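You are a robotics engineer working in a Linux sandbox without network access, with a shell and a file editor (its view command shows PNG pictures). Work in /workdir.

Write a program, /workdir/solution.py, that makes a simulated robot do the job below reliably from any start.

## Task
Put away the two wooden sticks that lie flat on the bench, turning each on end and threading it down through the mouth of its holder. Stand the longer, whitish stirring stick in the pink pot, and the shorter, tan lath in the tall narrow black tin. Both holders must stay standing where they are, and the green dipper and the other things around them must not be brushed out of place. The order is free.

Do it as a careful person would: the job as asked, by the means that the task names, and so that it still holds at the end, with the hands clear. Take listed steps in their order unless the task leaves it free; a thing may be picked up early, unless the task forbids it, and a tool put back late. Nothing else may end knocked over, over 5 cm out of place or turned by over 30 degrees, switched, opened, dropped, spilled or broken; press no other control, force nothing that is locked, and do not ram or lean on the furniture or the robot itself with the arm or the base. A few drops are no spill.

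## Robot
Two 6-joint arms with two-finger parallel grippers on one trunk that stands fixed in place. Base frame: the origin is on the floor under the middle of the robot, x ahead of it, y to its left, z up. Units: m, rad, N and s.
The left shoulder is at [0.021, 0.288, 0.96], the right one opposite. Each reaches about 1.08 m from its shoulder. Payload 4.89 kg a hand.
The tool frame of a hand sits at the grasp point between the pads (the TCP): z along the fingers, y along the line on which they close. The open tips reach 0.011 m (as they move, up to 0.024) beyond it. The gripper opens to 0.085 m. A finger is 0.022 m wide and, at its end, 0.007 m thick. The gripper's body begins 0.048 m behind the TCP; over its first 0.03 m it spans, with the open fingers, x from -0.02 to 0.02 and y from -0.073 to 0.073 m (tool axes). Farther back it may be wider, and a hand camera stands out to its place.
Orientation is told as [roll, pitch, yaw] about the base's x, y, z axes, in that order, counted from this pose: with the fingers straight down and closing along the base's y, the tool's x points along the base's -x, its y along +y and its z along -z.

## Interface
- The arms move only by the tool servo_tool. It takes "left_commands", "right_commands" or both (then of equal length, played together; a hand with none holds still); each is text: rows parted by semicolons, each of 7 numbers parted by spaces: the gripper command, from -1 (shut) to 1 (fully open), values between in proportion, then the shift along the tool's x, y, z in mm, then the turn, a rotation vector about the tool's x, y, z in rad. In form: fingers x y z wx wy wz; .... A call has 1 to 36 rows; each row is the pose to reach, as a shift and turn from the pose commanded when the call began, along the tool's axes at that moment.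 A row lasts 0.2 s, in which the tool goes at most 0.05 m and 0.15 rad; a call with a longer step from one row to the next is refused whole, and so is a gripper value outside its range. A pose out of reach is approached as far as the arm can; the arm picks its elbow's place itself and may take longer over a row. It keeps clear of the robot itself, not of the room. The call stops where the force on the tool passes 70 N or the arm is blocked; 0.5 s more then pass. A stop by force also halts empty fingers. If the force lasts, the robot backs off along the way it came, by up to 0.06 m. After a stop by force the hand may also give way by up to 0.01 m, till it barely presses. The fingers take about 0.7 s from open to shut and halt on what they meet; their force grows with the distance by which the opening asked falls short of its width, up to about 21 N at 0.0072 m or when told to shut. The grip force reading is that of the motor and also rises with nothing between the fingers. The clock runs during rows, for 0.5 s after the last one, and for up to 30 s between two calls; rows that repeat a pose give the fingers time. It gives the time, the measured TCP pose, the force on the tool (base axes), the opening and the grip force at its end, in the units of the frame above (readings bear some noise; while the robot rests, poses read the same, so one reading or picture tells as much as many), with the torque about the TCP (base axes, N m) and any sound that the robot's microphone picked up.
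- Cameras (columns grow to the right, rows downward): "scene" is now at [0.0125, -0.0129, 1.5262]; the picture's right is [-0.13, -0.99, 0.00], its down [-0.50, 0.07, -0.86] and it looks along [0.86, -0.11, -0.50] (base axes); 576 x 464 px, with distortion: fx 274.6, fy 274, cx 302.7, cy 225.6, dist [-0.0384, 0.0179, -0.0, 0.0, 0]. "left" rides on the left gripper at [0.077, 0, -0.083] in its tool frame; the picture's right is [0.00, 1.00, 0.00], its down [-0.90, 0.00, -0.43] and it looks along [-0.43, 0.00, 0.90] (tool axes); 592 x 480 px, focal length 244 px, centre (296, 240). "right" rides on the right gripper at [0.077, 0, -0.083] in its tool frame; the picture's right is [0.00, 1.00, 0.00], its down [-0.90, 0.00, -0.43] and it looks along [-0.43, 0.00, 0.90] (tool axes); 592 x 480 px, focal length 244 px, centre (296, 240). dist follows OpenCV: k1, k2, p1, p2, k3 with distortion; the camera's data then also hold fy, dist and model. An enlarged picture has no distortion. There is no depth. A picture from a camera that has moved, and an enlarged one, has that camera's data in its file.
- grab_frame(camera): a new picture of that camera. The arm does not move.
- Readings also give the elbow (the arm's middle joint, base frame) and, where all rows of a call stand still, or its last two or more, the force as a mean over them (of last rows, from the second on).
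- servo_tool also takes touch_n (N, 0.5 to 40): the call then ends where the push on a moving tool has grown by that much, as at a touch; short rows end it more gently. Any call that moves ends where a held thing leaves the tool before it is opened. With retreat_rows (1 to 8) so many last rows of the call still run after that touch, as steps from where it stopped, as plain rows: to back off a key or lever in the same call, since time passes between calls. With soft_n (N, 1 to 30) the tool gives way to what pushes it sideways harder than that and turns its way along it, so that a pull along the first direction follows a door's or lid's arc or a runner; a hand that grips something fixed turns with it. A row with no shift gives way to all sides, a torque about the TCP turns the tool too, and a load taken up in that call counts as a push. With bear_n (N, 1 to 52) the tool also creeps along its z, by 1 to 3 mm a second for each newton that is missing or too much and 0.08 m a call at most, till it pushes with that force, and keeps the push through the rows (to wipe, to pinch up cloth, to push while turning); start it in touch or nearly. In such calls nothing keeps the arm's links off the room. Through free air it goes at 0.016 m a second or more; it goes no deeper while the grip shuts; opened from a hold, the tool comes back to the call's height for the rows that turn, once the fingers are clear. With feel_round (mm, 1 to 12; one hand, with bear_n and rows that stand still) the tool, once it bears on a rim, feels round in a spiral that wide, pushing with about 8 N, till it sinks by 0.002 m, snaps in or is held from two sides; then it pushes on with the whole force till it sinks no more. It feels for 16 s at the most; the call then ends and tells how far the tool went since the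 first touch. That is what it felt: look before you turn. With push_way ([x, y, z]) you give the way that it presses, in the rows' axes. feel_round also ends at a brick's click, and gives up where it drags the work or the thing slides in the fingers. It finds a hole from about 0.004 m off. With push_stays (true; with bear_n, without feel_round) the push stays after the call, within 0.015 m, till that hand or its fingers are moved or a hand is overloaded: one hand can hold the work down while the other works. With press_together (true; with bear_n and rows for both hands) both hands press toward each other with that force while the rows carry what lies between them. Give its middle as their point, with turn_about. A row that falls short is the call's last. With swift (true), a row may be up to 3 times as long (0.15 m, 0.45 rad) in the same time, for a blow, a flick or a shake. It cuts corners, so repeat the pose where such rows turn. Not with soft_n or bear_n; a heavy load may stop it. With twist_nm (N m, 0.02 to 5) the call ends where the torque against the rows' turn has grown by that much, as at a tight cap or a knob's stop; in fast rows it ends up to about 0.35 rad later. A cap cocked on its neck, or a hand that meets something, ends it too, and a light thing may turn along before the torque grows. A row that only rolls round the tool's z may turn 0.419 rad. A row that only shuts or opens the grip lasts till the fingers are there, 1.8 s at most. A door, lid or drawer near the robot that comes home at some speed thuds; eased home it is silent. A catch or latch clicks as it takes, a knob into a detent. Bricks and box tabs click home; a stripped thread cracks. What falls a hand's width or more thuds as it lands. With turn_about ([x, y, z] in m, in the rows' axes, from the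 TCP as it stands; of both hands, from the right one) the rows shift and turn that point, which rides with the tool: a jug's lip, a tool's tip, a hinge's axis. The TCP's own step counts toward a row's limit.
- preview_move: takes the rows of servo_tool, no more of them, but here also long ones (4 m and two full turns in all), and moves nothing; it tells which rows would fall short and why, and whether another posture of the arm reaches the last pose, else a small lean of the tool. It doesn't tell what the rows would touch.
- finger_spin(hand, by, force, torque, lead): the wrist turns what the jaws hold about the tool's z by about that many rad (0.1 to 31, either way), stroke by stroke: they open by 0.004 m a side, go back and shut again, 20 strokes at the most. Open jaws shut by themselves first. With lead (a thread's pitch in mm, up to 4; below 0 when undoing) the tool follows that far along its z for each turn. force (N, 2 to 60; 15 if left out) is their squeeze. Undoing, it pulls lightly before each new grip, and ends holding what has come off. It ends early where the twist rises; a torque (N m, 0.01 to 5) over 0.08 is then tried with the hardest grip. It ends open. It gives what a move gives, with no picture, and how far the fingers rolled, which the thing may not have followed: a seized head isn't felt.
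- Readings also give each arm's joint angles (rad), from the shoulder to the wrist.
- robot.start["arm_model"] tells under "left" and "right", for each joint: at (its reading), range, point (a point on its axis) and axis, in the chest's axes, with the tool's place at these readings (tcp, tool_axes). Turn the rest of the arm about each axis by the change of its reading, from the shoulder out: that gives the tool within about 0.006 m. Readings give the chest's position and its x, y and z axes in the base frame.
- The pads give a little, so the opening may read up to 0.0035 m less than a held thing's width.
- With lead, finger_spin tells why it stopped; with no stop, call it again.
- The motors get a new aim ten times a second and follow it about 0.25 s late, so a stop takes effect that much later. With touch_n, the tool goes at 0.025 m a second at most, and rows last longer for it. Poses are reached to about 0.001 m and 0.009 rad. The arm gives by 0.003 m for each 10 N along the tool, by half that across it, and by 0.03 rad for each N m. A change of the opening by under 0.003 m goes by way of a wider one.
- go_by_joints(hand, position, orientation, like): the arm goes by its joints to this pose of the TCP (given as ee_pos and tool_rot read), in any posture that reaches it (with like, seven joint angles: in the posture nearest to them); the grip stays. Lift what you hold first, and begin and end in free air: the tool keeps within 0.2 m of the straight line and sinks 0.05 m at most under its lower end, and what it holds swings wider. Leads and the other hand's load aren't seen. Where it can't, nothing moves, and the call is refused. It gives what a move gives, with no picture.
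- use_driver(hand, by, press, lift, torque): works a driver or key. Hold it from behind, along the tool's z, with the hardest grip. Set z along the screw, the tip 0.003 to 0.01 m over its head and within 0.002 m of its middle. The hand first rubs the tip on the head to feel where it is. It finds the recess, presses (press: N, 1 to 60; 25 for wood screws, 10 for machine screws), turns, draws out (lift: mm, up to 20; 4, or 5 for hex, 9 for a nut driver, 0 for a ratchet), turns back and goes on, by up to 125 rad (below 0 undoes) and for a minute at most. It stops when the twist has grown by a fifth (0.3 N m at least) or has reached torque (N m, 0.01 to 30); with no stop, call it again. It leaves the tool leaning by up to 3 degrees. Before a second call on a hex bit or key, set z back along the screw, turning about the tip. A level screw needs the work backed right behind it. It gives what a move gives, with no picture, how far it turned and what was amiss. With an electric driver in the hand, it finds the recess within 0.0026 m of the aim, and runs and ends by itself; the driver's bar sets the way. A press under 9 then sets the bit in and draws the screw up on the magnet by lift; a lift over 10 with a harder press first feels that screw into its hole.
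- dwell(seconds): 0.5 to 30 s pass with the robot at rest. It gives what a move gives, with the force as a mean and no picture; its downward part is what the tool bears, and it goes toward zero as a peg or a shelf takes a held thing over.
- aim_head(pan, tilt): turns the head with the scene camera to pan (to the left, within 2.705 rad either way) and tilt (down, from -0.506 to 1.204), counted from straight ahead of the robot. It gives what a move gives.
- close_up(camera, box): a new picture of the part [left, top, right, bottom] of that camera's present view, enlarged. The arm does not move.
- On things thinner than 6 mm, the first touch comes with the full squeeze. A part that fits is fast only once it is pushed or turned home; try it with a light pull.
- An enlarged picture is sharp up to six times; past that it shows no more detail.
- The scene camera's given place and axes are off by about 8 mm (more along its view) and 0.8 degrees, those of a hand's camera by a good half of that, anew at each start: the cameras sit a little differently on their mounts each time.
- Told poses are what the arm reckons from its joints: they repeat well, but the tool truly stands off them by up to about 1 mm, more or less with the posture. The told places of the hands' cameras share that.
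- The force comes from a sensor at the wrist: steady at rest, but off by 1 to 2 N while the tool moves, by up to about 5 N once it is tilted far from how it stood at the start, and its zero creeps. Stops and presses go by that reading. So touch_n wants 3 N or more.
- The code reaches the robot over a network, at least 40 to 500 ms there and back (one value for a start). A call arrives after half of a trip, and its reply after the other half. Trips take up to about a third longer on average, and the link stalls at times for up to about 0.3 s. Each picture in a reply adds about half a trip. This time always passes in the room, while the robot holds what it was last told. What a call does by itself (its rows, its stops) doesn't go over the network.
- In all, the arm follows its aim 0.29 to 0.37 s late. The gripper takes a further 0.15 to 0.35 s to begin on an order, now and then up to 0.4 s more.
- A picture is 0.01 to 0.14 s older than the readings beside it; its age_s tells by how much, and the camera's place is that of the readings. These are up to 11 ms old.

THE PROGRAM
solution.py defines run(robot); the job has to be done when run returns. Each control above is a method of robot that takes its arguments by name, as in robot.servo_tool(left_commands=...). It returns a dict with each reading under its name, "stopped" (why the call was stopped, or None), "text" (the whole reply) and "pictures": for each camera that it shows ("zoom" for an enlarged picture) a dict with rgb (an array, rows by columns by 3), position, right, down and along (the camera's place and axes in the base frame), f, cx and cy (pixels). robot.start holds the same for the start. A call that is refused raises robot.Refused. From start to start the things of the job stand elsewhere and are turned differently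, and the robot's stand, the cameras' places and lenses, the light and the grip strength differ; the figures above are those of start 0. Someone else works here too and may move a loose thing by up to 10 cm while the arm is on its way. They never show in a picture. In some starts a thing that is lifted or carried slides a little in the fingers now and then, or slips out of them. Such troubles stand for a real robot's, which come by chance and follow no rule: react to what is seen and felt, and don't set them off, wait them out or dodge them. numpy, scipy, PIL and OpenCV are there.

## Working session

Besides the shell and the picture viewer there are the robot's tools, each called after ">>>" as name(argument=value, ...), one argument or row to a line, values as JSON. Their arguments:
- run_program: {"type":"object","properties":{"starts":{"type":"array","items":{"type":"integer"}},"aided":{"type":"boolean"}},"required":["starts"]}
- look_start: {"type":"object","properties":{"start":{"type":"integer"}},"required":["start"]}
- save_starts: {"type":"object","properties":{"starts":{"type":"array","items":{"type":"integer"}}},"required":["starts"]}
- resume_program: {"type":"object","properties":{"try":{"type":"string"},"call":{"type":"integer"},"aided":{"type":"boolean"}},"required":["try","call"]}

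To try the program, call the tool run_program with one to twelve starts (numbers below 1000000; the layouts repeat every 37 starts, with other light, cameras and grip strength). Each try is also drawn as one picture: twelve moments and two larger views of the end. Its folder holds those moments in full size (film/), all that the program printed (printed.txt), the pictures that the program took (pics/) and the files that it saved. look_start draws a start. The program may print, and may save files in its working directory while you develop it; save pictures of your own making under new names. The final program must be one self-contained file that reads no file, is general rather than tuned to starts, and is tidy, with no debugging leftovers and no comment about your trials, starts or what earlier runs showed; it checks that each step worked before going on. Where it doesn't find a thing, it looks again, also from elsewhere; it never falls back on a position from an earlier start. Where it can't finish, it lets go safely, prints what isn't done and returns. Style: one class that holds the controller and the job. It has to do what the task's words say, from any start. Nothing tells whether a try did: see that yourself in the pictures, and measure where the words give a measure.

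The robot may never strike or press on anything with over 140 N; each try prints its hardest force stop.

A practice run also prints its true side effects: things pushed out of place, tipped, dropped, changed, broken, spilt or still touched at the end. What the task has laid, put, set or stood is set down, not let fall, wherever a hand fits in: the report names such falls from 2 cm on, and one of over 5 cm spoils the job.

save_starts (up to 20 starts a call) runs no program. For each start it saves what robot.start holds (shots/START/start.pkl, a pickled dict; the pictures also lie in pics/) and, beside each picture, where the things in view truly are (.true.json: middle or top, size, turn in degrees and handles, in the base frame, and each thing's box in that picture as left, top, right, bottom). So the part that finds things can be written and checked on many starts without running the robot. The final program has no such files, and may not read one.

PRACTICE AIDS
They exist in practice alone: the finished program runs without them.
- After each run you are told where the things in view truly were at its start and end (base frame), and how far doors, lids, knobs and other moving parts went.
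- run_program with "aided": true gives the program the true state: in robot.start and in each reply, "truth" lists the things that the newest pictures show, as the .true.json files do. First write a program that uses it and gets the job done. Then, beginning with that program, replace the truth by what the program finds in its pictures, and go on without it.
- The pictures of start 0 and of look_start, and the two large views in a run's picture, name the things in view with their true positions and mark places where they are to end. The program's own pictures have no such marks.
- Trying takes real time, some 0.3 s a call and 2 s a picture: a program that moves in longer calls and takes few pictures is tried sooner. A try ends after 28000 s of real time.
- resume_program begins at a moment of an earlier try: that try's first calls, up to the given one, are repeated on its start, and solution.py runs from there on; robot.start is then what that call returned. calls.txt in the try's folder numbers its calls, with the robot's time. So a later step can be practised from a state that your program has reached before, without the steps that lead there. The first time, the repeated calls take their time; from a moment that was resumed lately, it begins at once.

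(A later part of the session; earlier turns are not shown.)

```bash
cd /workdir && ls -la . src && cat src/a_head.py src/b_geom.py
```

```text
.:
total 252
drwxr-xr-x  8 agent agent  4096 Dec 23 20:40 .
drwxr-xr-x 22 root  root   4096 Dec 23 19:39 ..
-rw-r--r--  1 agent agent  1679 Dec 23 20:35 a.txt
-rw-r--r--  1 agent agent  1671 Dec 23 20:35 b.txt
-rw-r--r--  1 agent agent  8746 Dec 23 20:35 calib.pkl
-rw-r--r--  1 agent agent   785 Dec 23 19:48 cat.py
-rw-r--r--  1 agent agent   971 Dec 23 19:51 common.py
-rw-r--r--  1 agent agent  7290 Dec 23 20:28 errors.pkl
-rw-r--r--  1 agent agent  2343 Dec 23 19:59 exp.py
-rw-r--r--  1 agent agent   428 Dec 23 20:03 fing.py
-rw-r--r--  1 agent agent  1376 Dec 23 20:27 fitpads.py
-rw-r--r--  1 agent agent   809 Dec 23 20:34 fitpot.py
-rw-r--r--  1 agent agent  1807 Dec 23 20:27 fitroom.py
-rw-r--r--  1 agent agent   924 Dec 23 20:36 fitstick.py
-rw-r--r--  1 agent agent  2224 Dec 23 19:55 lib0.py
-rw-r--r--  1 agent agent   610 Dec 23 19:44 mont.py
-rw-r--r--  1 agent agent  1473 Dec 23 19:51 ortho.py
-rw-r--r--  1 agent agent 26322 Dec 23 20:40 out0.pkl
-rw-r--r--  1 agent agent 22353 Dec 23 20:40 out1.pkl
drwxr-xr-x  2 agent agent  4096 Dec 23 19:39 pics
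-rw-r--r--  1 agent agent  2215 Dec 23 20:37 rp.py
drwxr-xr-x 33 agent agent  4096 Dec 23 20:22 runs
-rw-r--r--  1 agent agent  1807 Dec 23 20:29 scan.py
drwxr-xr-x 42 agent agent  4096 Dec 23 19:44 shots
-rw-r--r--  1 agent agent  1030 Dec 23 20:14 showlog.py
-rw-r--r--  1 agent agent   454 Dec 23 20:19 sl.py
-rw-r--r--  1 agent agent 41058 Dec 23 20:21 solution.py
drwxr-xr-x  2 agent agent  4096 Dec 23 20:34 src
drwxr-xr-x  3 agent agent  4096 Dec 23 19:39 start0
-rw-r--r--  1 agent agent   499 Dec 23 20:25 t1.py
-rw-r--r--  1 agent agent   767 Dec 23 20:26 t2.py
-rw-r--r--  1 agent agent  1390 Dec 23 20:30 t3.py
-rw-r--r--  1 agent agent  1171 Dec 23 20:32 t4.py
-rw-r--r--  1 agent agent   897 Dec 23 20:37 t5.py
-rw-r--r--  1 agent agent   882 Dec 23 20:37 t5r.py
-rw-r--r--  1 agent agent   620 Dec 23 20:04 t_kin.py
-rw-r--r--  1 agent agent  3170 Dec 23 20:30 t_plan.py
-rw-r--r--  1 agent agent   883 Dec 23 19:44 tab.py
drwxr-xr-x  2 agent agent  4096 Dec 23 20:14 view

src:
total 80
drwxr-xr-x 2 agent agent  4096 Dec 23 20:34 .
drwxr-xr-x 8 agent agent  4096 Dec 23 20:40 ..
-rw-r--r-- 1 agent agent  5026 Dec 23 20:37 a_head.py
-rw-r--r-- 1 agent agent 11408 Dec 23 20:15 b_geom.py
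-rw-r--r-- 1 agent agent 12628 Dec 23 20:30 c_plan.py
-rw-r--r-- 1 agent agent  5022 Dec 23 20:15 d_move.py
-rw-r--r-- 1 agent agent 15114 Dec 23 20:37 e_see.py
-rw-r--r-- 1 agent agent  3055 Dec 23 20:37 f_find.py
-rw-r--r-- 1 agent agent  8184 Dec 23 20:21 z_aided.py
"""Stand the stirring stick in the pink pot and the lath in the black tin.

The cameras find the bench, the sticks and the holders by matching edge models. Every move
is checked against a ball model of the arms and a map of the furniture, which is laid out
from the bench's front right corner. Lengths are in metres and angles in radians.
"""
import itertools
from types import SimpleNamespace

import cv2
import numpy as np
from scipy.spatial.transform import Rotation

UP = np.array([0.0, 0.0, 1.0])
DIRECTIONS = np.array([way for way in itertools.product((-1, 0, 1), repeat=3) if any(way)])
HANDS = ("right", "left")

# The job. "grips" are the allowed distances from a stick's upper end to the fingers. A stick
# looks like a box that is "inset" all round and then padded out by "rounding".
STICKS = {
    "lath": dict(length=0.200, width=0.020, height=0.016, inset=0.0025, rounding=0.0022,
                 holder="tin", grips=(0.017,)),
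    "stirring stick": dict(length=0.250, width=0.026, height=0.017, inset=0.0067, rounding=0.006,
                           holder="pot", grips=(0.07, 0.05, 0.03)),
}
HOLDERS = {     # a profile lists heights over the bench and the radii there
    "tin": dict(radius=0.026, height=0.171, profile=((0.002, 0.0255), (0.172, 0.025))),
    "pot": dict(radius=0.055, height=0.152,
                profile=((0.002, 0.04), (0.03, 0.053), (0.075, 0.0545), (0.153, 0.0515))),
}
HOLDER_FLOOR = 0.004

# The furniture in the bench frame: x to the back, y to the left, z up from the floor.
BENCH_Z, BENCH_DEPTH, BENCH_THICKNESS, WALL_Y = 0.85, 0.53, 0.025, -0.0115
TRAY = (0.195, 0.527, 0.248, 0.838, 0.974)          # upturned: x from, x to, y from, y to, top
LID = (0.3225, 0.4585, 0.169, 0.974, 0.998)         # x, y, radius, z from, z to
KEEP_OUT_BOXES = (TRAY,
                  (0.31, 0.41, 0.21, 0.25, 0.95),   # the tray's handle
                  (0.21, 0.60, 0.28, 1.00, 1.08),   # the dipper and the rest on the tray
                  (0.22, 0.60, 0.79, 2.00, 1.25))   # the back of the bench farther left
KEEP_OUT_DISCS = (LID, (0.106, 1.075, 0.215, 0.850, 1.095))     # the second is the basin

# The arm and the gripper.
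UPPER_ARM, FOREARM, WRIST_SIDE, WRIST_AHEAD, TOOL_LENGTH = 0.425, 0.392, 0.134, 0.100, 0.242
FULL_OPENING, PAD_HALF_WIDTH, PAD_THICKNESS = 0.0852, 0.011, 0.0075
PAD_EDGES = (((0.011, 0.0442, -0.024), (0.011, 0.0442, 0.007), 10),
             ((0.011, 0.0493, -0.024), (0.011, 0.0493, 0.007), 10),
             ((0.008, 0.0426, 0.0107), (-0.008, 0.0426, 0.0107), 8),
             ((-0.0106, 0.0426, -0.023), (-0.0106, 0.0426, 0.007), 10),
             ((0.011, 0.0455, -0.0265), (0.011, 0.048, -0.0265), 4))
CAMERA_PLACE = np.array([0.077, 0.0, -0.083])
ROW_SHIFT, ROW_TURN, MAX_ROWS = 0.035, 0.11, 36

# What each hand's camera looks at, and from where, while it is out of work (bench frame).
VIEWPOINTS = {"right": ((0.15, 0.30, 0.85), (-0.10, 0.30, 1.33)),
              "left": ((0.10, 0.60, 0.92), (-0.10, 0.95, 1.33))}

MOUNT_ERRORS = {"head": (0.006, 0.009), "hand": (0.004, 0.005)}
FAINT_EDGE = 0.02     # gradient of log brightness per pixel at which an edge counts half
CLEARANCE = 0.004       # least gap between the ball model and anything around it
APPROACH = 0.07         # a grasp begins this far back along the fingers
LIFT = 0.04             # a grasped stick is first lifted straight up by this much
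RELEASE = 0.03          # the fingers open by this much to let go
HOVER = 0.03            # height of a stick's foot over the mouth before it is threaded


class Setback(Exception):
    """A step did not work as planned; the job looks again and starts that stick anew."""


class StickJob:
    """The controller and the job."""

    def __init__(self, robot):
        self.robot = robot
        self.state = robot.start
        self.rng = np.random.default_rng(0)
        model = robot.start["arm_model"]
        chest = np.array(robot.start["chest position"])
        self.shoulder = {hand: chest + model[hand]["point"][0] for hand in HANDS}
        limits = np.delete(np.array(model["right"]["range"]), 2, axis=0)
        self.q_min = np.maximum(limits[:, 0] + 0.06, [-3, -1.2, 0.3, -0.2, 0.35, -4])
        self.q_max = np.minimum(limits[:, 1] - 0.06, [3, 1.6, 2.7, 3.9, 2.8, 4])
        self.grip = dict.fromkeys(HANDS, 1.0)
        self.head = robot.start["pictures"]["scene"]["position"]
        self.lenses = {camera: self.pinhole(camera, picture)
                       for camera, picture in robot.start["pictures"].items()}
        self.errors = {camera: np.zeros(6) for camera in self.lenses}
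        self.bench = None       # the corner's x and y, and the bench's turn
        self.parks = {}         # hand -> joint angles from which it overlooks the bench
        self.holders = {}       # name -> x, y
        self.lying = {}         # name -> a stick on the bench
        self.standing = set()   # names of the sticks that are in their holders
        self.load = None        # the stick in a hand, in that hand's tool frame

    # ------------------------------------------------------------------ small helpers

    @staticmethod
    def unit(v):
        return v / np.linalg.norm(v, axis=-1, keepdims=True)

    @staticmethod
    def level(angle):
        """The horizontal unit vector with this heading."""
        return np.stack([np.cos(angle), np.sin(angle), np.zeros_like(angle)], axis=-1)

    @staticmethod
    def turn(vector):
        return Rotation.from_rotvec(vector).as_matrix()

    def axes(self, x, z):
        """The rotation with this z axis whose x axis is as near as can be to x."""
        z = self.unit(z)
        y = self.unit(np.cross(z, x))
        return np.stack([np.cross(y, z), y, np.broadcast_to(z, y.shape)], axis=-1)

    def from_bench(self, points):
        return np.asarray(points) @ self.turn(UP * self.bench[2]).T + [*self.bench[:2], 0]

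    def to_bench(self, points):
        return (np.asarray(points) - [*self.bench[:2], 0]) @ self.turn(UP * self.bench[2])

    def maximise(self, score, start, spread, rounds=8, count=150):
        """Cross-entropy search: the best parameters near start, and their score."""
        mean = np.array(start, float)
        best, cov = mean, np.diag(np.square(spread) + 1e-16)
        for _ in range(rounds):
            tries = self.rng.multivariate_normal(mean, cov, count, method="cholesky")
            tries[0] = best
            values = score(tries)
            order = np.argsort(-values)
            elite, best = tries[order[:count // 8]], tries[order[0]]
            cov = 0.25 * cov + 0.75 * (elite - mean).T @ (elite - mean) / len(elite)
            mean = elite.mean(axis=0)
        return best, values[order[0]]

    # ------------------------------------------------------------------ kinematics

    @staticmethod
    def mirror(hand):
        """The left arm is the mirror image of the right one."""
        return np.array([1.0, 1.0 if hand == "right" else -1.0, 1.0])

    def joints_for(self, hand, position, rotation):
        """Joint angles for tool poses, elbow up; NaN where a pose is out of range."""
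        flip = self.mirror(hand)
        x, z = rotation[..., 0] * flip, rotation[..., 2] * flip
        wrist = (position - self.shoulder[hand]) * flip - TOOL_LENGTH * z
        with np.errstate(invalid="ignore"):
            pan = (np.arctan2(wrist[..., 1], wrist[..., 0])
                   - np.arcsin(WRIST_SIDE / np.hypot(wrist[..., 0], wrist[..., 1])))
            out, side = self.level(pan), self.level(pan + np.pi / 2)
            ahead = self.unit(np.cross(z, side))
            wrist = wrist - WRIST_AHEAD * ahead
            a, b = (wrist * out).sum(-1), wrist[..., 2]
            elbow = np.arccos((a * a + b * b - UPPER_ARM ** 2 - FOREARM ** 2)
                              / (2 * UPPER_ARM * FOREARM))
            lift = np.arctan2(a, b) - np.arctan2(FOREARM * np.sin(elbow),
                                                 UPPER_ARM + FOREARM * np.cos(elbow))
            pitch = lift + elbow + np.arctan2(ahead[..., 2], (ahead * out).sum(-1))
            swing = np.arccos((z * side).sum(-1))
            roll = np.arctan2((x * np.cross(ahead, z)).sum(-1), -(x * ahead).sum(-1))
        q = np.stack([pan, lift, elbow, (pitch + 1.3) % (2 * np.pi) - 1.3, swing, roll], axis=-1)
        in_range = ((q >= self.q_min) & (q <= self.q_max)).all(-1, keepdims=True)
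        return np.where(in_range, q, np.nan)

    def links(self, hand, q):
        """The arm's joints and the tool's pose for these joint angles."""
        pan, lift, elbow, pitch, swing, roll = np.moveaxis(q[..., None], -2, 0)
        out, side = self.level(pan[..., 0]), self.level(pan[..., 0] + np.pi / 2)
        bend = lift + elbow
        at_elbow = UPPER_ARM * (out * np.sin(lift) + UP * np.cos(lift))
        at_wrist = at_elbow + FOREARM * (out * np.sin(bend) + UP * np.cos(bend))
        ahead = out * np.cos(bend - pitch) - UP * np.sin(bend - pitch)
        z = side * np.cos(swing) - np.cross(ahead, side) * np.sin(swing)
        x = np.cross(ahead, z) * np.sin(roll) - ahead * np.cos(roll)
        tcp = at_wrist + WRIST_SIDE * side + WRIST_AHEAD * ahead + TOOL_LENGTH * z
        flip, base = self.mirror(hand), self.shoulder[hand]
        return SimpleNamespace(elbow=base + at_elbow * flip, wrist=base + at_wrist * flip,
                               side=side * flip, ahead=ahead * flip, position=base + tcp * flip,
                               rotation=self.axes(x * flip, z * flip))

    def joints(self, hand):
        return np.delete(np.array(self.state[hand + "_joint angles"]), 2)

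    def pose(self, hand):
        rotation = Rotation.from_euler("xyz", self.state[hand + "_tool_rot"]).as_matrix()
        return np.array(self.state[hand + "_ee_pos"]), rotation * [-1, 1, -1]

    def opening(self, hand):
        return self.state[hand + "_gripper_width"]

    # ------------------------------------------------------------------ clearance

    @staticmethod
    def finger_angle(opening):
        return np.arccos((opening / 2 - 0.0057) / 0.0575)

    def tip(self, opening):
        """How far the finger tips reach beyond the TCP."""
        return 0.0575 * np.sin(self.finger_angle(opening)) - 0.0336

    def hand_balls(self, opening):
        """Balls (x, y, z, radius) in the tool frame: those of the fingers, and the others."""
        tip, pad = self.tip(opening), opening / 2 + PAD_THICKNESS / 2
        lever = self.finger_angle(opening) - 1.0
        pivot = np.array([opening / 2 + 0.0255, tip - 0.0505])
        knuckle = np.array([0.0306 + 0.0318 * np.cos(lever), -0.0876 + 0.0318 * np.sin(lever)])
        fingers, body = [], []
        for side in (-1, 1):
            fingers += [(x, side * pad, tip - back, 0.004)
                        for x in (-0.007, 0.007) for back in (0.004, 0.018, 0.033)]
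            fingers.append((0, side * (pad + 0.002), tip - 0.014, 0.007))
            for x in (-0.01, 0.01):
                body.append((x, side * (pad + 0.004), tip - 0.044, 0.01))
                body += [(0.7 * x, side * y, z, 0.008) for y, z in np.linspace(pivot, knuckle, 3)]
            body.append((0, side * 0.018, -0.086, 0.028))
        body += [(0, 0, -0.115, 0.04), (-0.038, 0, -0.09, 0.019), (-0.038, 0, -0.115, 0.019),
                 (0.05, 0, -0.11, 0.014), (0.081, 0, -0.096, 0.021)]
        return np.array(fingers), np.array(body)

    def arm_balls(self, hand, links):
        """Centres and radii of the balls that wrap the arm from shoulder to flange."""
        side, base, z = links.side, self.shoulder[hand], links.rotation[..., 2]
        middle = links.position - TOOL_LENGTH * z
        balls = [(base + (links.elbow - base) * f + 0.138 * side, 0.07)
                 for f in np.linspace(0, 1, 6)]
        balls += [(links.elbow + s * side, 0.065) for s in (0.025, 0.08)]
        balls += [(links.elbow + (links.wrist - links.elbow) * f + 0.007 * side, 0.047)
                  for f in np.arange(1, 8) / 8]
        balls += [(links.wrist + s * side, 0.046) for s in (-0.013, 0.035, 0.085, 0.134)]
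        balls += [(middle - 0.05 * links.ahead, 0.046)]
        balls += [(middle + s * z, 0.046) for s in (-0.02, 0.03, 0.08)]
        return np.stack([c for c, _ in balls], axis=-2), np.array([r for _, r in balls])

    def balls(self, hand, q, opening, load=None):
        """All balls of an arm: centres, radii and which belong to the fingers or the load."""
        links = self.links(hand, q)
        centres, radii = self.arm_balls(hand, links)
        working, body = self.hand_balls(opening)
        if load is not None:
            line = load.top + load.axis * np.linspace(0.008, load.length - 0.008, 12)[:, None]
            working = np.vstack([working, np.c_[line, np.full(12, 0.014)]])
        tool = np.vstack([body, working])
        placed = links.position[..., None, :] + tool[:, :3] @ np.swapaxes(links.rotation, -1, -2)
        radii = np.r_[radii, tool[:, 3]]
        is_working = np.arange(len(radii)) >= len(radii) - len(working)
        return np.concatenate([centres, placed], axis=-2), radii, is_working

    @staticmethod
    def outside(*excess):
        """The distance to a shape, from how far a point lies beyond it in each direction."""
        worst = np.maximum.reduce(excess)
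        return np.where(worst > 0, np.sqrt(sum(np.maximum(e, 0) ** 2 for e in excess)), worst)

    def distances(self, points):
        """The distance from points to each thing in the room, by name."""
        x, y, z = np.moveaxis(self.to_bench(points), -1, 0).astype(np.float32)
        furniture = [y - WALL_Y, BENCH_DEPTH - x]
        furniture += [self.outside(np.maximum(x0 - x, x - x1), np.maximum(y0 - y, y - y1), z - top)
                      for x0, x1, y0, y1, top in KEEP_OUT_BOXES]
        furniture += [self.outside(np.hypot(x - cx, y - cy) - r, np.maximum(z0 - z, z - z1))
                      for cx, cy, r, z0, z1 in KEEP_OUT_DISCS]
        found = {"bench": z - BENCH_Z, "furniture": np.minimum.reduce(furniture)}
        for name, place in self.holders.items():
            cx, cy, _ = self.to_bench([*place, 0])
            radius, height = HOLDERS[name]["radius"], HOLDERS[name]["height"]
            for stick in self.standing:
                if STICKS[stick]["holder"] == name:
                    taller = (HOLDER_FLOOR + STICKS[stick]["length"]) / height
                    radius, height = radius * taller, height * taller
            found[name] = self.outside(np.hypot(x - cx, y - cy) - radius, z - BENCH_Z - height)
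        for name, stick in self.lying.items():
            offset = points - stick.centre
            found[name] = self.outside(np.abs(offset @ stick.axis) - stick.length / 2,
                                       np.abs(offset @ np.cross(UP, stick.axis)) - stick.width / 2,
                                       offset[..., 2] - stick.height / 2)
        return found

    def clearance(self, hand, q, opening, load=None, touching=()):
        """The least gap of the arm in each posture; -1 where the posture is NaN.

        The fingers and the load are allowed to meet the things named in touching.
        """
        gaps = np.full(q.shape[:-1], -1.0)
        valid = np.isfinite(q).all(-1)
        if valid.any():
            centres, radii, is_working = self.balls(hand, q[valid], opening, load)
            nearest = np.minimum.reduce([np.where(is_working, 1, d) if name in touching else d
                                         for name, d in self.distances(centres).items()])
            other = HANDS[hand == "right"]
            others, sizes, _ = self.balls(other, self.joints(other), self.opening(other))
            others, sizes = others[sizes > 0.02], sizes[sizes > 0.02]
            large = centres[:, radii > 0.012]
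            squares = (large ** 2).sum(-1)[..., None] + (others ** 2).sum(-1) - 2 * large @ others.T
            apart = (np.sqrt(np.abs(squares)) - sizes).min(-1) - radii[radii > 0.012] - 0.05
            gaps[valid] = np.minimum((nearest - radii).min(-1), apart.min(-1))
        return gaps

    def line_clearance(self, hand, start, end, rotation, opening, load=None, touching=(), count=6):
        """The least gap along straight moves of the tool."""
        steps = np.linspace(start, end, count)
        q = self.joints_for(hand, steps, np.broadcast_to(rotation, steps.shape + (3,)))
        return self.clearance(hand, q, opening, load, touching).min(axis=0)
```

```bash
cd /workdir && cat src/c_plan.py src/d_move.py
```

```text
    # ------------------------------------------------------------------ planning

    def sight(self, hand, q, eye, targets):
        """How widely the lines of sight from eye to the targets pass an arm."""
        centres, radii, is_working = self.balls(hand, np.nan_to_num(q), 0.02)
        centres, radii = centres[..., ~is_working, None, :] - eye, radii[~is_working, None]
        rays = np.asarray(targets) - eye
        along = np.clip((centres * rays).sum(-1) / (rays ** 2).sum(-1), 0, 1)
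        return (np.linalg.norm(centres - along[..., None] * rays, axis=-1) - radii).min((-1, -2))

    def plan_viewpoint(self, hand, target, eye):
        """Joint angles with the hand's camera near eye, aimed at target, out of the head's view."""
        eyes = eye + self.rng.normal(size=(800, 3)) * [0.12, 0.12, 0.06]
        ray = self.unit(target - eyes)
        under = self.unit(np.cross(ray, np.cross(ray, UP)))
        rotation = self.axes(under, ray + 0.17 * under)
        q = self.joints_for(hand, eyes - rotation @ CAMERA_PLACE, rotation)
        gap = self.clearance(hand, q, FULL_OPENING)
        work = self.from_bench([(x, y, z) for x, z in ((0.03, BENCH_Z), (0.12, BENCH_Z + 0.2))
                                for y in (0.05, 0.3, 0.55, 0.8)])
        value = (4 * np.minimum(gap, 0.04) - np.linalg.norm(eyes - eye, axis=1)
                 + 3 * np.minimum(self.sight(hand, q, self.head, work), 0.02))
        best = np.argmax(np.where(gap > CLEARANCE, value, -np.inf))
        return q[best] if gap[best] > CLEARANCE else None

    def plan_route(self, hand, goal):
        """A clear curve through the joint angles from the present posture to goal."""
        start, opening = self.joints(hand), self.opening(hand)
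        load = self.load if self.load is not None and self.load.hand == hand else None
        ends = self.clearance(hand, np.array([start, goal]), opening, load).min()
        needed = min(CLEARANCE, ends - 0.001)

        def curve(inner, count):
            t = np.linspace(0, 1, count)[:, None]
            inner = np.clip(inner.reshape(-1, 2, 1, 6), self.q_min, self.q_max)
            return ((1 - t) ** 3 * start + 3 * t * (1 - t) ** 2 * inner[:, 0]
                    + 3 * t * t * (1 - t) * inner[:, 1] + t ** 3 * goal)

        def score(inner):
            q = curve(inner, 26)
            gap = self.clearance(hand, q, opening, load)
            cost = (0.3 * np.linalg.norm(np.diff(q, axis=1), axis=2).sum(1)
                    + 300 * (np.maximum(0.04 - gap, 0) ** 2).sum(1)
                    + 100 * np.maximum(needed + 0.001 - gap, 0).sum(1))
            if load is not None:
                links = self.links(hand, q)
                middle = links.position + links.rotation @ (load.top + load.axis * load.length / 2)
                x, y, z = np.moveaxis(self.to_bench(middle), -1, 0)
                off_bench = (np.maximum(0.1 - x, 0)
                             + np.clip(np.minimum(x - 0.14, y - TRAY[2] + 0.05), 0, None))
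                cost += (10 * off_bench + 3 * (z - BENCH_Z)).mean(1)
            return -cost

        inner = np.linspace(start, goal, 4)[1:3].ravel()
        straight = curve(inner, 120)[0]
        if load is None and self.clearance(hand, straight, opening).min() > min(0.03, ends - 0.001):
            return straight
        for width in (1.0, 1.5, 2.0):
            spread = width * np.tile([0.2, 0.25, 0.3, 0.4, 0.25, 0.5], 2)
            path = curve(self.maximise(score, inner, spread, rounds=10, count=120)[0], 120)[0]
            if self.clearance(hand, path, opening, load).min() >= needed:
                return path
        return None

    def plan_threading(self, load):
        """The best side from which to lower the load into its holder, or None."""
        hand, holder = load.hand, STICKS[load.name]["holder"]
        floor = np.array([*self.holders[holder], BENCH_Z + HOLDER_FLOOR])
        mouth = floor + UP * (HOLDERS[holder]["height"] - HOLDER_FLOOR)
        across = self.level(np.radians(np.arange(-180, 180, 10.0)))
        in_tool = self.axes(np.array([0.0, 1.0, 0.0]), load.axis)
        rotation = self.axes(across, -UP) @ in_tool.T
        foot = rotation @ (load.top + load.axis * load.length)
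        low, high = floor - foot, mouth + UP * HOVER - foot
        away = low - 0.07 * rotation[..., 2]
        loose = load.width + RELEASE
        gap = np.minimum(
            self.line_clearance(hand, high, low, rotation, load.width, load, (holder, "bench")),
            self.line_clearance(hand, low, away, rotation, loose, None, (holder,)))
        q = self.joints_for(hand, high, rotation)
        other = HANDS[hand == "right"]
        position, frame = self.pose(other)
        seen = [self.sight(hand, q, eye, [mouth, mouth + 0.1 * UP])
                for eye in (self.head, position + frame @ CAMERA_PLACE)]
        value = (np.minimum(gap, 0.025) + 0.5 * np.minimum(seen, 0.04).sum(0)
                 - 0.01 * (q[:, 4] - np.pi / 2) ** 2)
        best = np.argmax(np.where(gap > CLEARANCE, value, -np.inf))
        if gap[best] <= CLEARANCE:
            return None
        return SimpleNamespace(q=q[best], gap=gap[best])

    def held(self, hand, stick, grip, pitch, depth):
        """The stick as it lies in the tool frame once it is grasped."""
        axis = np.array([np.cos(pitch), 0.0, np.sin(pitch)])
        top = np.array([0.0, 0.0, self.tip(stick.width) - depth]) - grip * axis
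        return SimpleNamespace(hand=hand, name=stick.name, length=stick.length, width=stick.width,
                               height=stick.height, top=top, axis=axis)

    def plan_grasp(self, stick, holds, near=None):
        """The best grasp near one end of a lying stick, or None.

        holds lists the (hand, grip, pitch) with which the stick can be threaded. The hand's
        camera is on the side of the free end. With near, a grasp like that one is preferred.
        """
        opening, best = stick.width + 0.02, None
        for hand in HANDS:
            ways = [(*hold[1:], end, roll, yaw) for hold in holds if hold[0] == hand
                    for end in (1, -1) for yaw in (0, -0.12, 0.12)
                    for roll in np.linspace(-0.21, 0.21, 7)]
            if not ways:
                continue
            grip, pitch, end, roll, yaw = np.array(ways).T
            free = stick.axis * end[:, None]
            rotation = (self.turn(UP * yaw[:, None]) @ self.turn(free * roll[:, None])
                        @ self.axes(free, free * np.tan(pitch)[:, None] - UP))
            rise = np.abs(rotation[:, 2])
            depth = (stick.height / 2 - 0.002 - PAD_HALF_WIDTH * rise[:, 0]
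                     - (opening / 2 + PAD_THICKNESS) * rise[:, 1]) / rise[:, 2]
            z = rotation[..., 2]
            position = (stick.centre - free * (stick.length / 2 - grip[:, None])
                        - z * (self.tip(stick.width) - depth[:, None]))
            before = np.where(depth[:, None] > -0.002, position - APPROACH * z, np.nan)
            touching = ("bench", stick.name)
            gap = np.minimum(*[self.line_clearance(hand, start, position, rotation, opening, None,
                                                   touching, 3)
                               for start in (before, position + LIFT * UP)])
            q = self.joints_for(hand, before, rotation)
            value = (np.minimum(gap, 0.02) - 0.3 * roll ** 2 - 0.03 * np.abs(yaw) - 0.012 * pitch
                     + 0.08 * grip - 0.004 * np.abs(q[:, 5]) / np.pi)
            if near is not None:
                value -= 0.02 * np.abs(q - near.q).max(1) + (hand != near.hand)
            i = np.argmax(np.where(gap > CLEARANCE, value, -np.inf))
            if gap[i] > CLEARANCE and (best is None or value[i] > best.value):
                best = SimpleNamespace(hand=hand, q=q[i], position=position[i], opening=opening,
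                                       rotation=rotation[i], value=value[i], gap=gap[i],
                                       load=self.held(hand, stick, grip[i], pitch[i], depth[i]),
                                       way=ways[i])
        return best

    def workable_holds(self, stick):
        """The (hand, grip, pitch) with which the stick could be threaded into its holder."""
        return [(hand, grip, pitch)
                for hand, grip, pitch in itertools.product(HANDS, STICKS[stick.name]["grips"],
                                                           (0.0, 0.26, 0.52))
                if self.plan_threading(self.held(hand, stick, grip, pitch, 0.003)) is not None]

    def dragged(self, stick, along, pull):
        """Where a stick comes to lie if it is pulled sideways at a point along it."""
        spread = stick.length ** 2 / 12
        share = spread / (spread + along ** 2)
        axis = self.unit(stick.axis + pull * share * along / spread)
        return SimpleNamespace(**{**vars(stick), "centre": stick.centre + pull * share,
                                  "axis": axis})

    def slides_freely(self, stick, along, pull):
        """Whether the dragged stick stays on the bench and away from the other things."""
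        stages = [self.dragged(stick, along, pull * f) for f in np.linspace(0, 1, 5)]
        points = np.array([s.centre + s.axis * np.linspace(-0.5, 0.5, 11)[:, None] * s.length
                           for s in stages])
        found = self.distances(points)
        loose = np.minimum.reduce([d for name, d in found.items()
                                   if name not in ("bench", "furniture", stick.name)]).min(1)
        x = self.to_bench(points[-1])[:, 0]
        return (loose[1:].min() > min(0.035, loose[0]) and found["furniture"][-1].min() > 0
                and x.min() > -0.02 and x.mean() > 0.035)

    def plan_hook(self, hand, stick, along, pull, near=None):
        """How the shut fingers reach behind the stick, or onto it, and pull; or None."""
        back = -self.unit(pull)
        ways = np.array(list(itertools.product((0.016, 0.009, 0.002, -0.006), (1, -1),
                                               (0.1, 0.3, 0.5, 0.62, 0.74), (0, -0.4, 0.4))))
        beyond, facing, lean, pitch = ways.T[..., None]
        rotation = self.axes(stick.axis * facing,
                             back * np.tan(lean) + stick.axis * np.tan(pitch) - UP)
        lower_side = -np.sign(rotation[:, 2, 1:2]) * rotation[..., 1]
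        edge = stick.centre + stick.axis * along + back * (stick.width / 2 + beyond)
        edge[:, 2] = BENCH_Z + 0.004 + PAD_HALF_WIDTH * np.abs(rotation[:, 2, 0])
        position = edge - self.tip(0) * rotation[..., 2] - PAD_THICKNESS * lower_side
        above = position + 0.025 * UP
        before = above - 0.05 * rotation[..., 2]
        legs = ((before, above), (position, position + pull), (position + pull, above + pull))
        gap = np.minimum.reduce([self.line_clearance(hand, a, b, rotation, 0, None,
                                                     ("bench", stick.name), 3) for a, b in legs])
        q = self.joints_for(hand, before, rotation)
        value = (np.minimum(gap, 0.012) + (0.5 * beyond - 0.005 * lean - 0.01 * np.abs(pitch))[:, 0]
                 - 0.002 * np.abs(q[:, 5]))
        if near is not None:
            value -= 0.02 * np.abs(q - near.q).max(1)
        i = np.argmax(np.where(gap > CLEARANCE, value, -np.inf))
        if gap[i] <= CLEARANCE:
            return None
        return SimpleNamespace(hand=hand, q=q[i], above=above[i], position=position[i],
                               rotation=rotation[i], along=along, pull=pull, value=value[i],
                               gap=gap[i], way=ways[i])

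    def plan_drag(self, stick, holds):
        """The best sideways pull that leaves the stick where it can be grasped, or None."""
        best = None
        for side, along in itertools.product((1, -1), (0, -0.3, 0.3)):
            for distance in (0.025, 0.05, 0.075, 0.1, 0.13, 0.16):
                pull = side * distance * np.cross(UP, stick.axis)
                point = along * stick.length
                if distance * abs(along) > 0.05 or not self.slides_freely(stick, point, pull):
                    break
                grasp = self.plan_grasp(self.dragged(stick, point, pull), holds)
                if grasp is None:
                    continue
                for hand in HANDS:
                    hook = self.plan_hook(hand, stick, point, pull)
                    if hook is not None:
                        hook.value += grasp.value - 0.04 * distance - 0.03 * abs(along)
                        best = hook if best is None or hook.value > best.value else best
        return best

    # ------------------------------------------------------------------ motion

    def servo(self, hand, shifts, turns, **options):
        rows = "; ".join(" ".join(f"{v:.4f}" for v in (self.grip[hand], *shift * 1000, *turn))
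                         for shift, turn in zip(shifts, turns))
        try:
            self.state = self.robot.servo_tool(**{hand + "_commands": rows}, **options)
        except self.robot.Refused as refusal:
            raise Setback(f"a move was refused: {refusal}") from refusal
        return self.state["stopped"]

    def follow(self, hand, positions, rotations, **options):
        """Lead the tool through the poses, one a row. Returns why it stopped, or None."""
        while len(positions):
            position, rotation = self.pose(hand)
            turns = Rotation.from_matrix(rotation.T @ rotations[:MAX_ROWS]).as_rotvec()
            count = int(np.cumprod(np.linalg.norm(turns, axis=1) < 2.3).sum())
            stopped = self.servo(hand, (positions[:count] - position) @ rotation, turns[:count],
                                 **options)
            if stopped:
                return stopped
            positions, rotations = positions[count:], rotations[count:]
        return None

    def slide(self, hand, target, rotation=None, step=0.015, **options):
        """Move the tool in a straight line. Returns why it stopped, or None."""
        position, start = self.pose(hand)
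        turn = np.zeros(3)
        if rotation is not None:
            turn = Rotation.from_matrix(rotation @ start.T).as_rotvec()
        rows = int(max(np.linalg.norm(target - position) / step, np.linalg.norm(turn) / 0.06)) + 1
        share = np.arange(1, rows + 1)[:, None] / rows
        return self.follow(hand, position + share * (target - position),
                           self.turn(share * turn) @ start, **options)

    def sweep(self, hand, path):
        """Follow a path of joint angles, easing in and out."""
        links = self.links(hand, path)
        turns = Rotation.from_matrix(links.rotation[1:] @ np.swapaxes(links.rotation[:-1], 1, 2))
        effort = np.maximum(np.linalg.norm(np.diff(links.position, axis=0), axis=1) / ROW_SHIFT,
                            turns.magnitude() / ROW_TURN)
        done = np.r_[0, np.cumsum(effort + 1e-9)]
        t = np.linspace(0, 1, int(1.5 * done[-1]) + 3)[1:]
        wanted = done[-1] * t * t * (3 - 2 * t)
        links = self.links(hand, np.column_stack([np.interp(wanted, done, q) for q in path.T]))
        stopped = self.follow(hand, links.position, links.rotation)
        if stopped:
            raise Setback(f"the {hand} arm was {stopped}")
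        if np.abs(self.joints(hand) - path[-1]).max() > 0.1:
            raise Setback(f"the {hand} arm did not get where it was sent")

    def back_away(self, hand):
        """Get an empty hand into the open by short straight moves that only gain room."""
        ways = np.array([w for w in itertools.product((-1, 0, 1), repeat=3) if any(w)])
        for _ in range(5):
            position, rotation = self.pose(hand)
            steps = position + np.linspace(0, 0.03, 4)[:, None, None] * self.unit(ways @ rotation.T)
            q = self.joints_for(hand, steps, np.broadcast_to(rotation, steps.shape + (3,)))
            gaps = self.clearance(hand, q, self.opening(hand))
            gain = np.where(gaps.min(0) > gaps[0] - 0.001, gaps[-1] - gaps[0], 0)
            best = np.argmax(gain - 0.003 * ways[:, 2])
            if gaps[0, 0] > 0.015 or gain[best] < 0.003:
                return
            self.slide(hand, steps[-1, best], touch_n=8)

    def travel(self, hand, goal):
        """Go to the joint angles by a clear route."""
        if np.abs(self.joints(hand) - goal).max() > 0.015:
            if self.load is None:
                self.back_away(hand)
            path = self.plan_route(hand, goal)
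            if path is None:
                raise Setback(f"no clear route for the {hand} arm")
            self.sweep(hand, path)

    def fingers(self, hand, opening):
        self.grip[hand] = min(2 * opening / FULL_OPENING - 1, 1.0)
        self.servo(hand, np.zeros((1, 3)), np.zeros((1, 3)))

    def raise_hand(self, hand):
        """Lift a hand and draw it in along its arm's own plane, before the room is known."""
        position, rotation = self.pose(hand)
        out = self.level(self.joints(hand)[0]) * self.mirror(hand)
        reach = (position - self.shoulder[hand]) @ out
        self.slide(hand, position + 0.08 * UP, step=0.03)
        self.slide(hand, position + (0.42 - reach) * out + (1.38 - position[2]) * UP, step=0.03)

    def park(self, hand):
        """Take a hand to where its camera overlooks the bench."""
        if hand not in self.parks:
            goal = self.plan_viewpoint(hand, *self.from_bench(VIEWPOINTS[hand]))
            if goal is None:
                raise Setback(f"no place from which the {hand} hand can look")
            self.parks[hand] = goal
        self.travel(hand, self.parks[hand])
```

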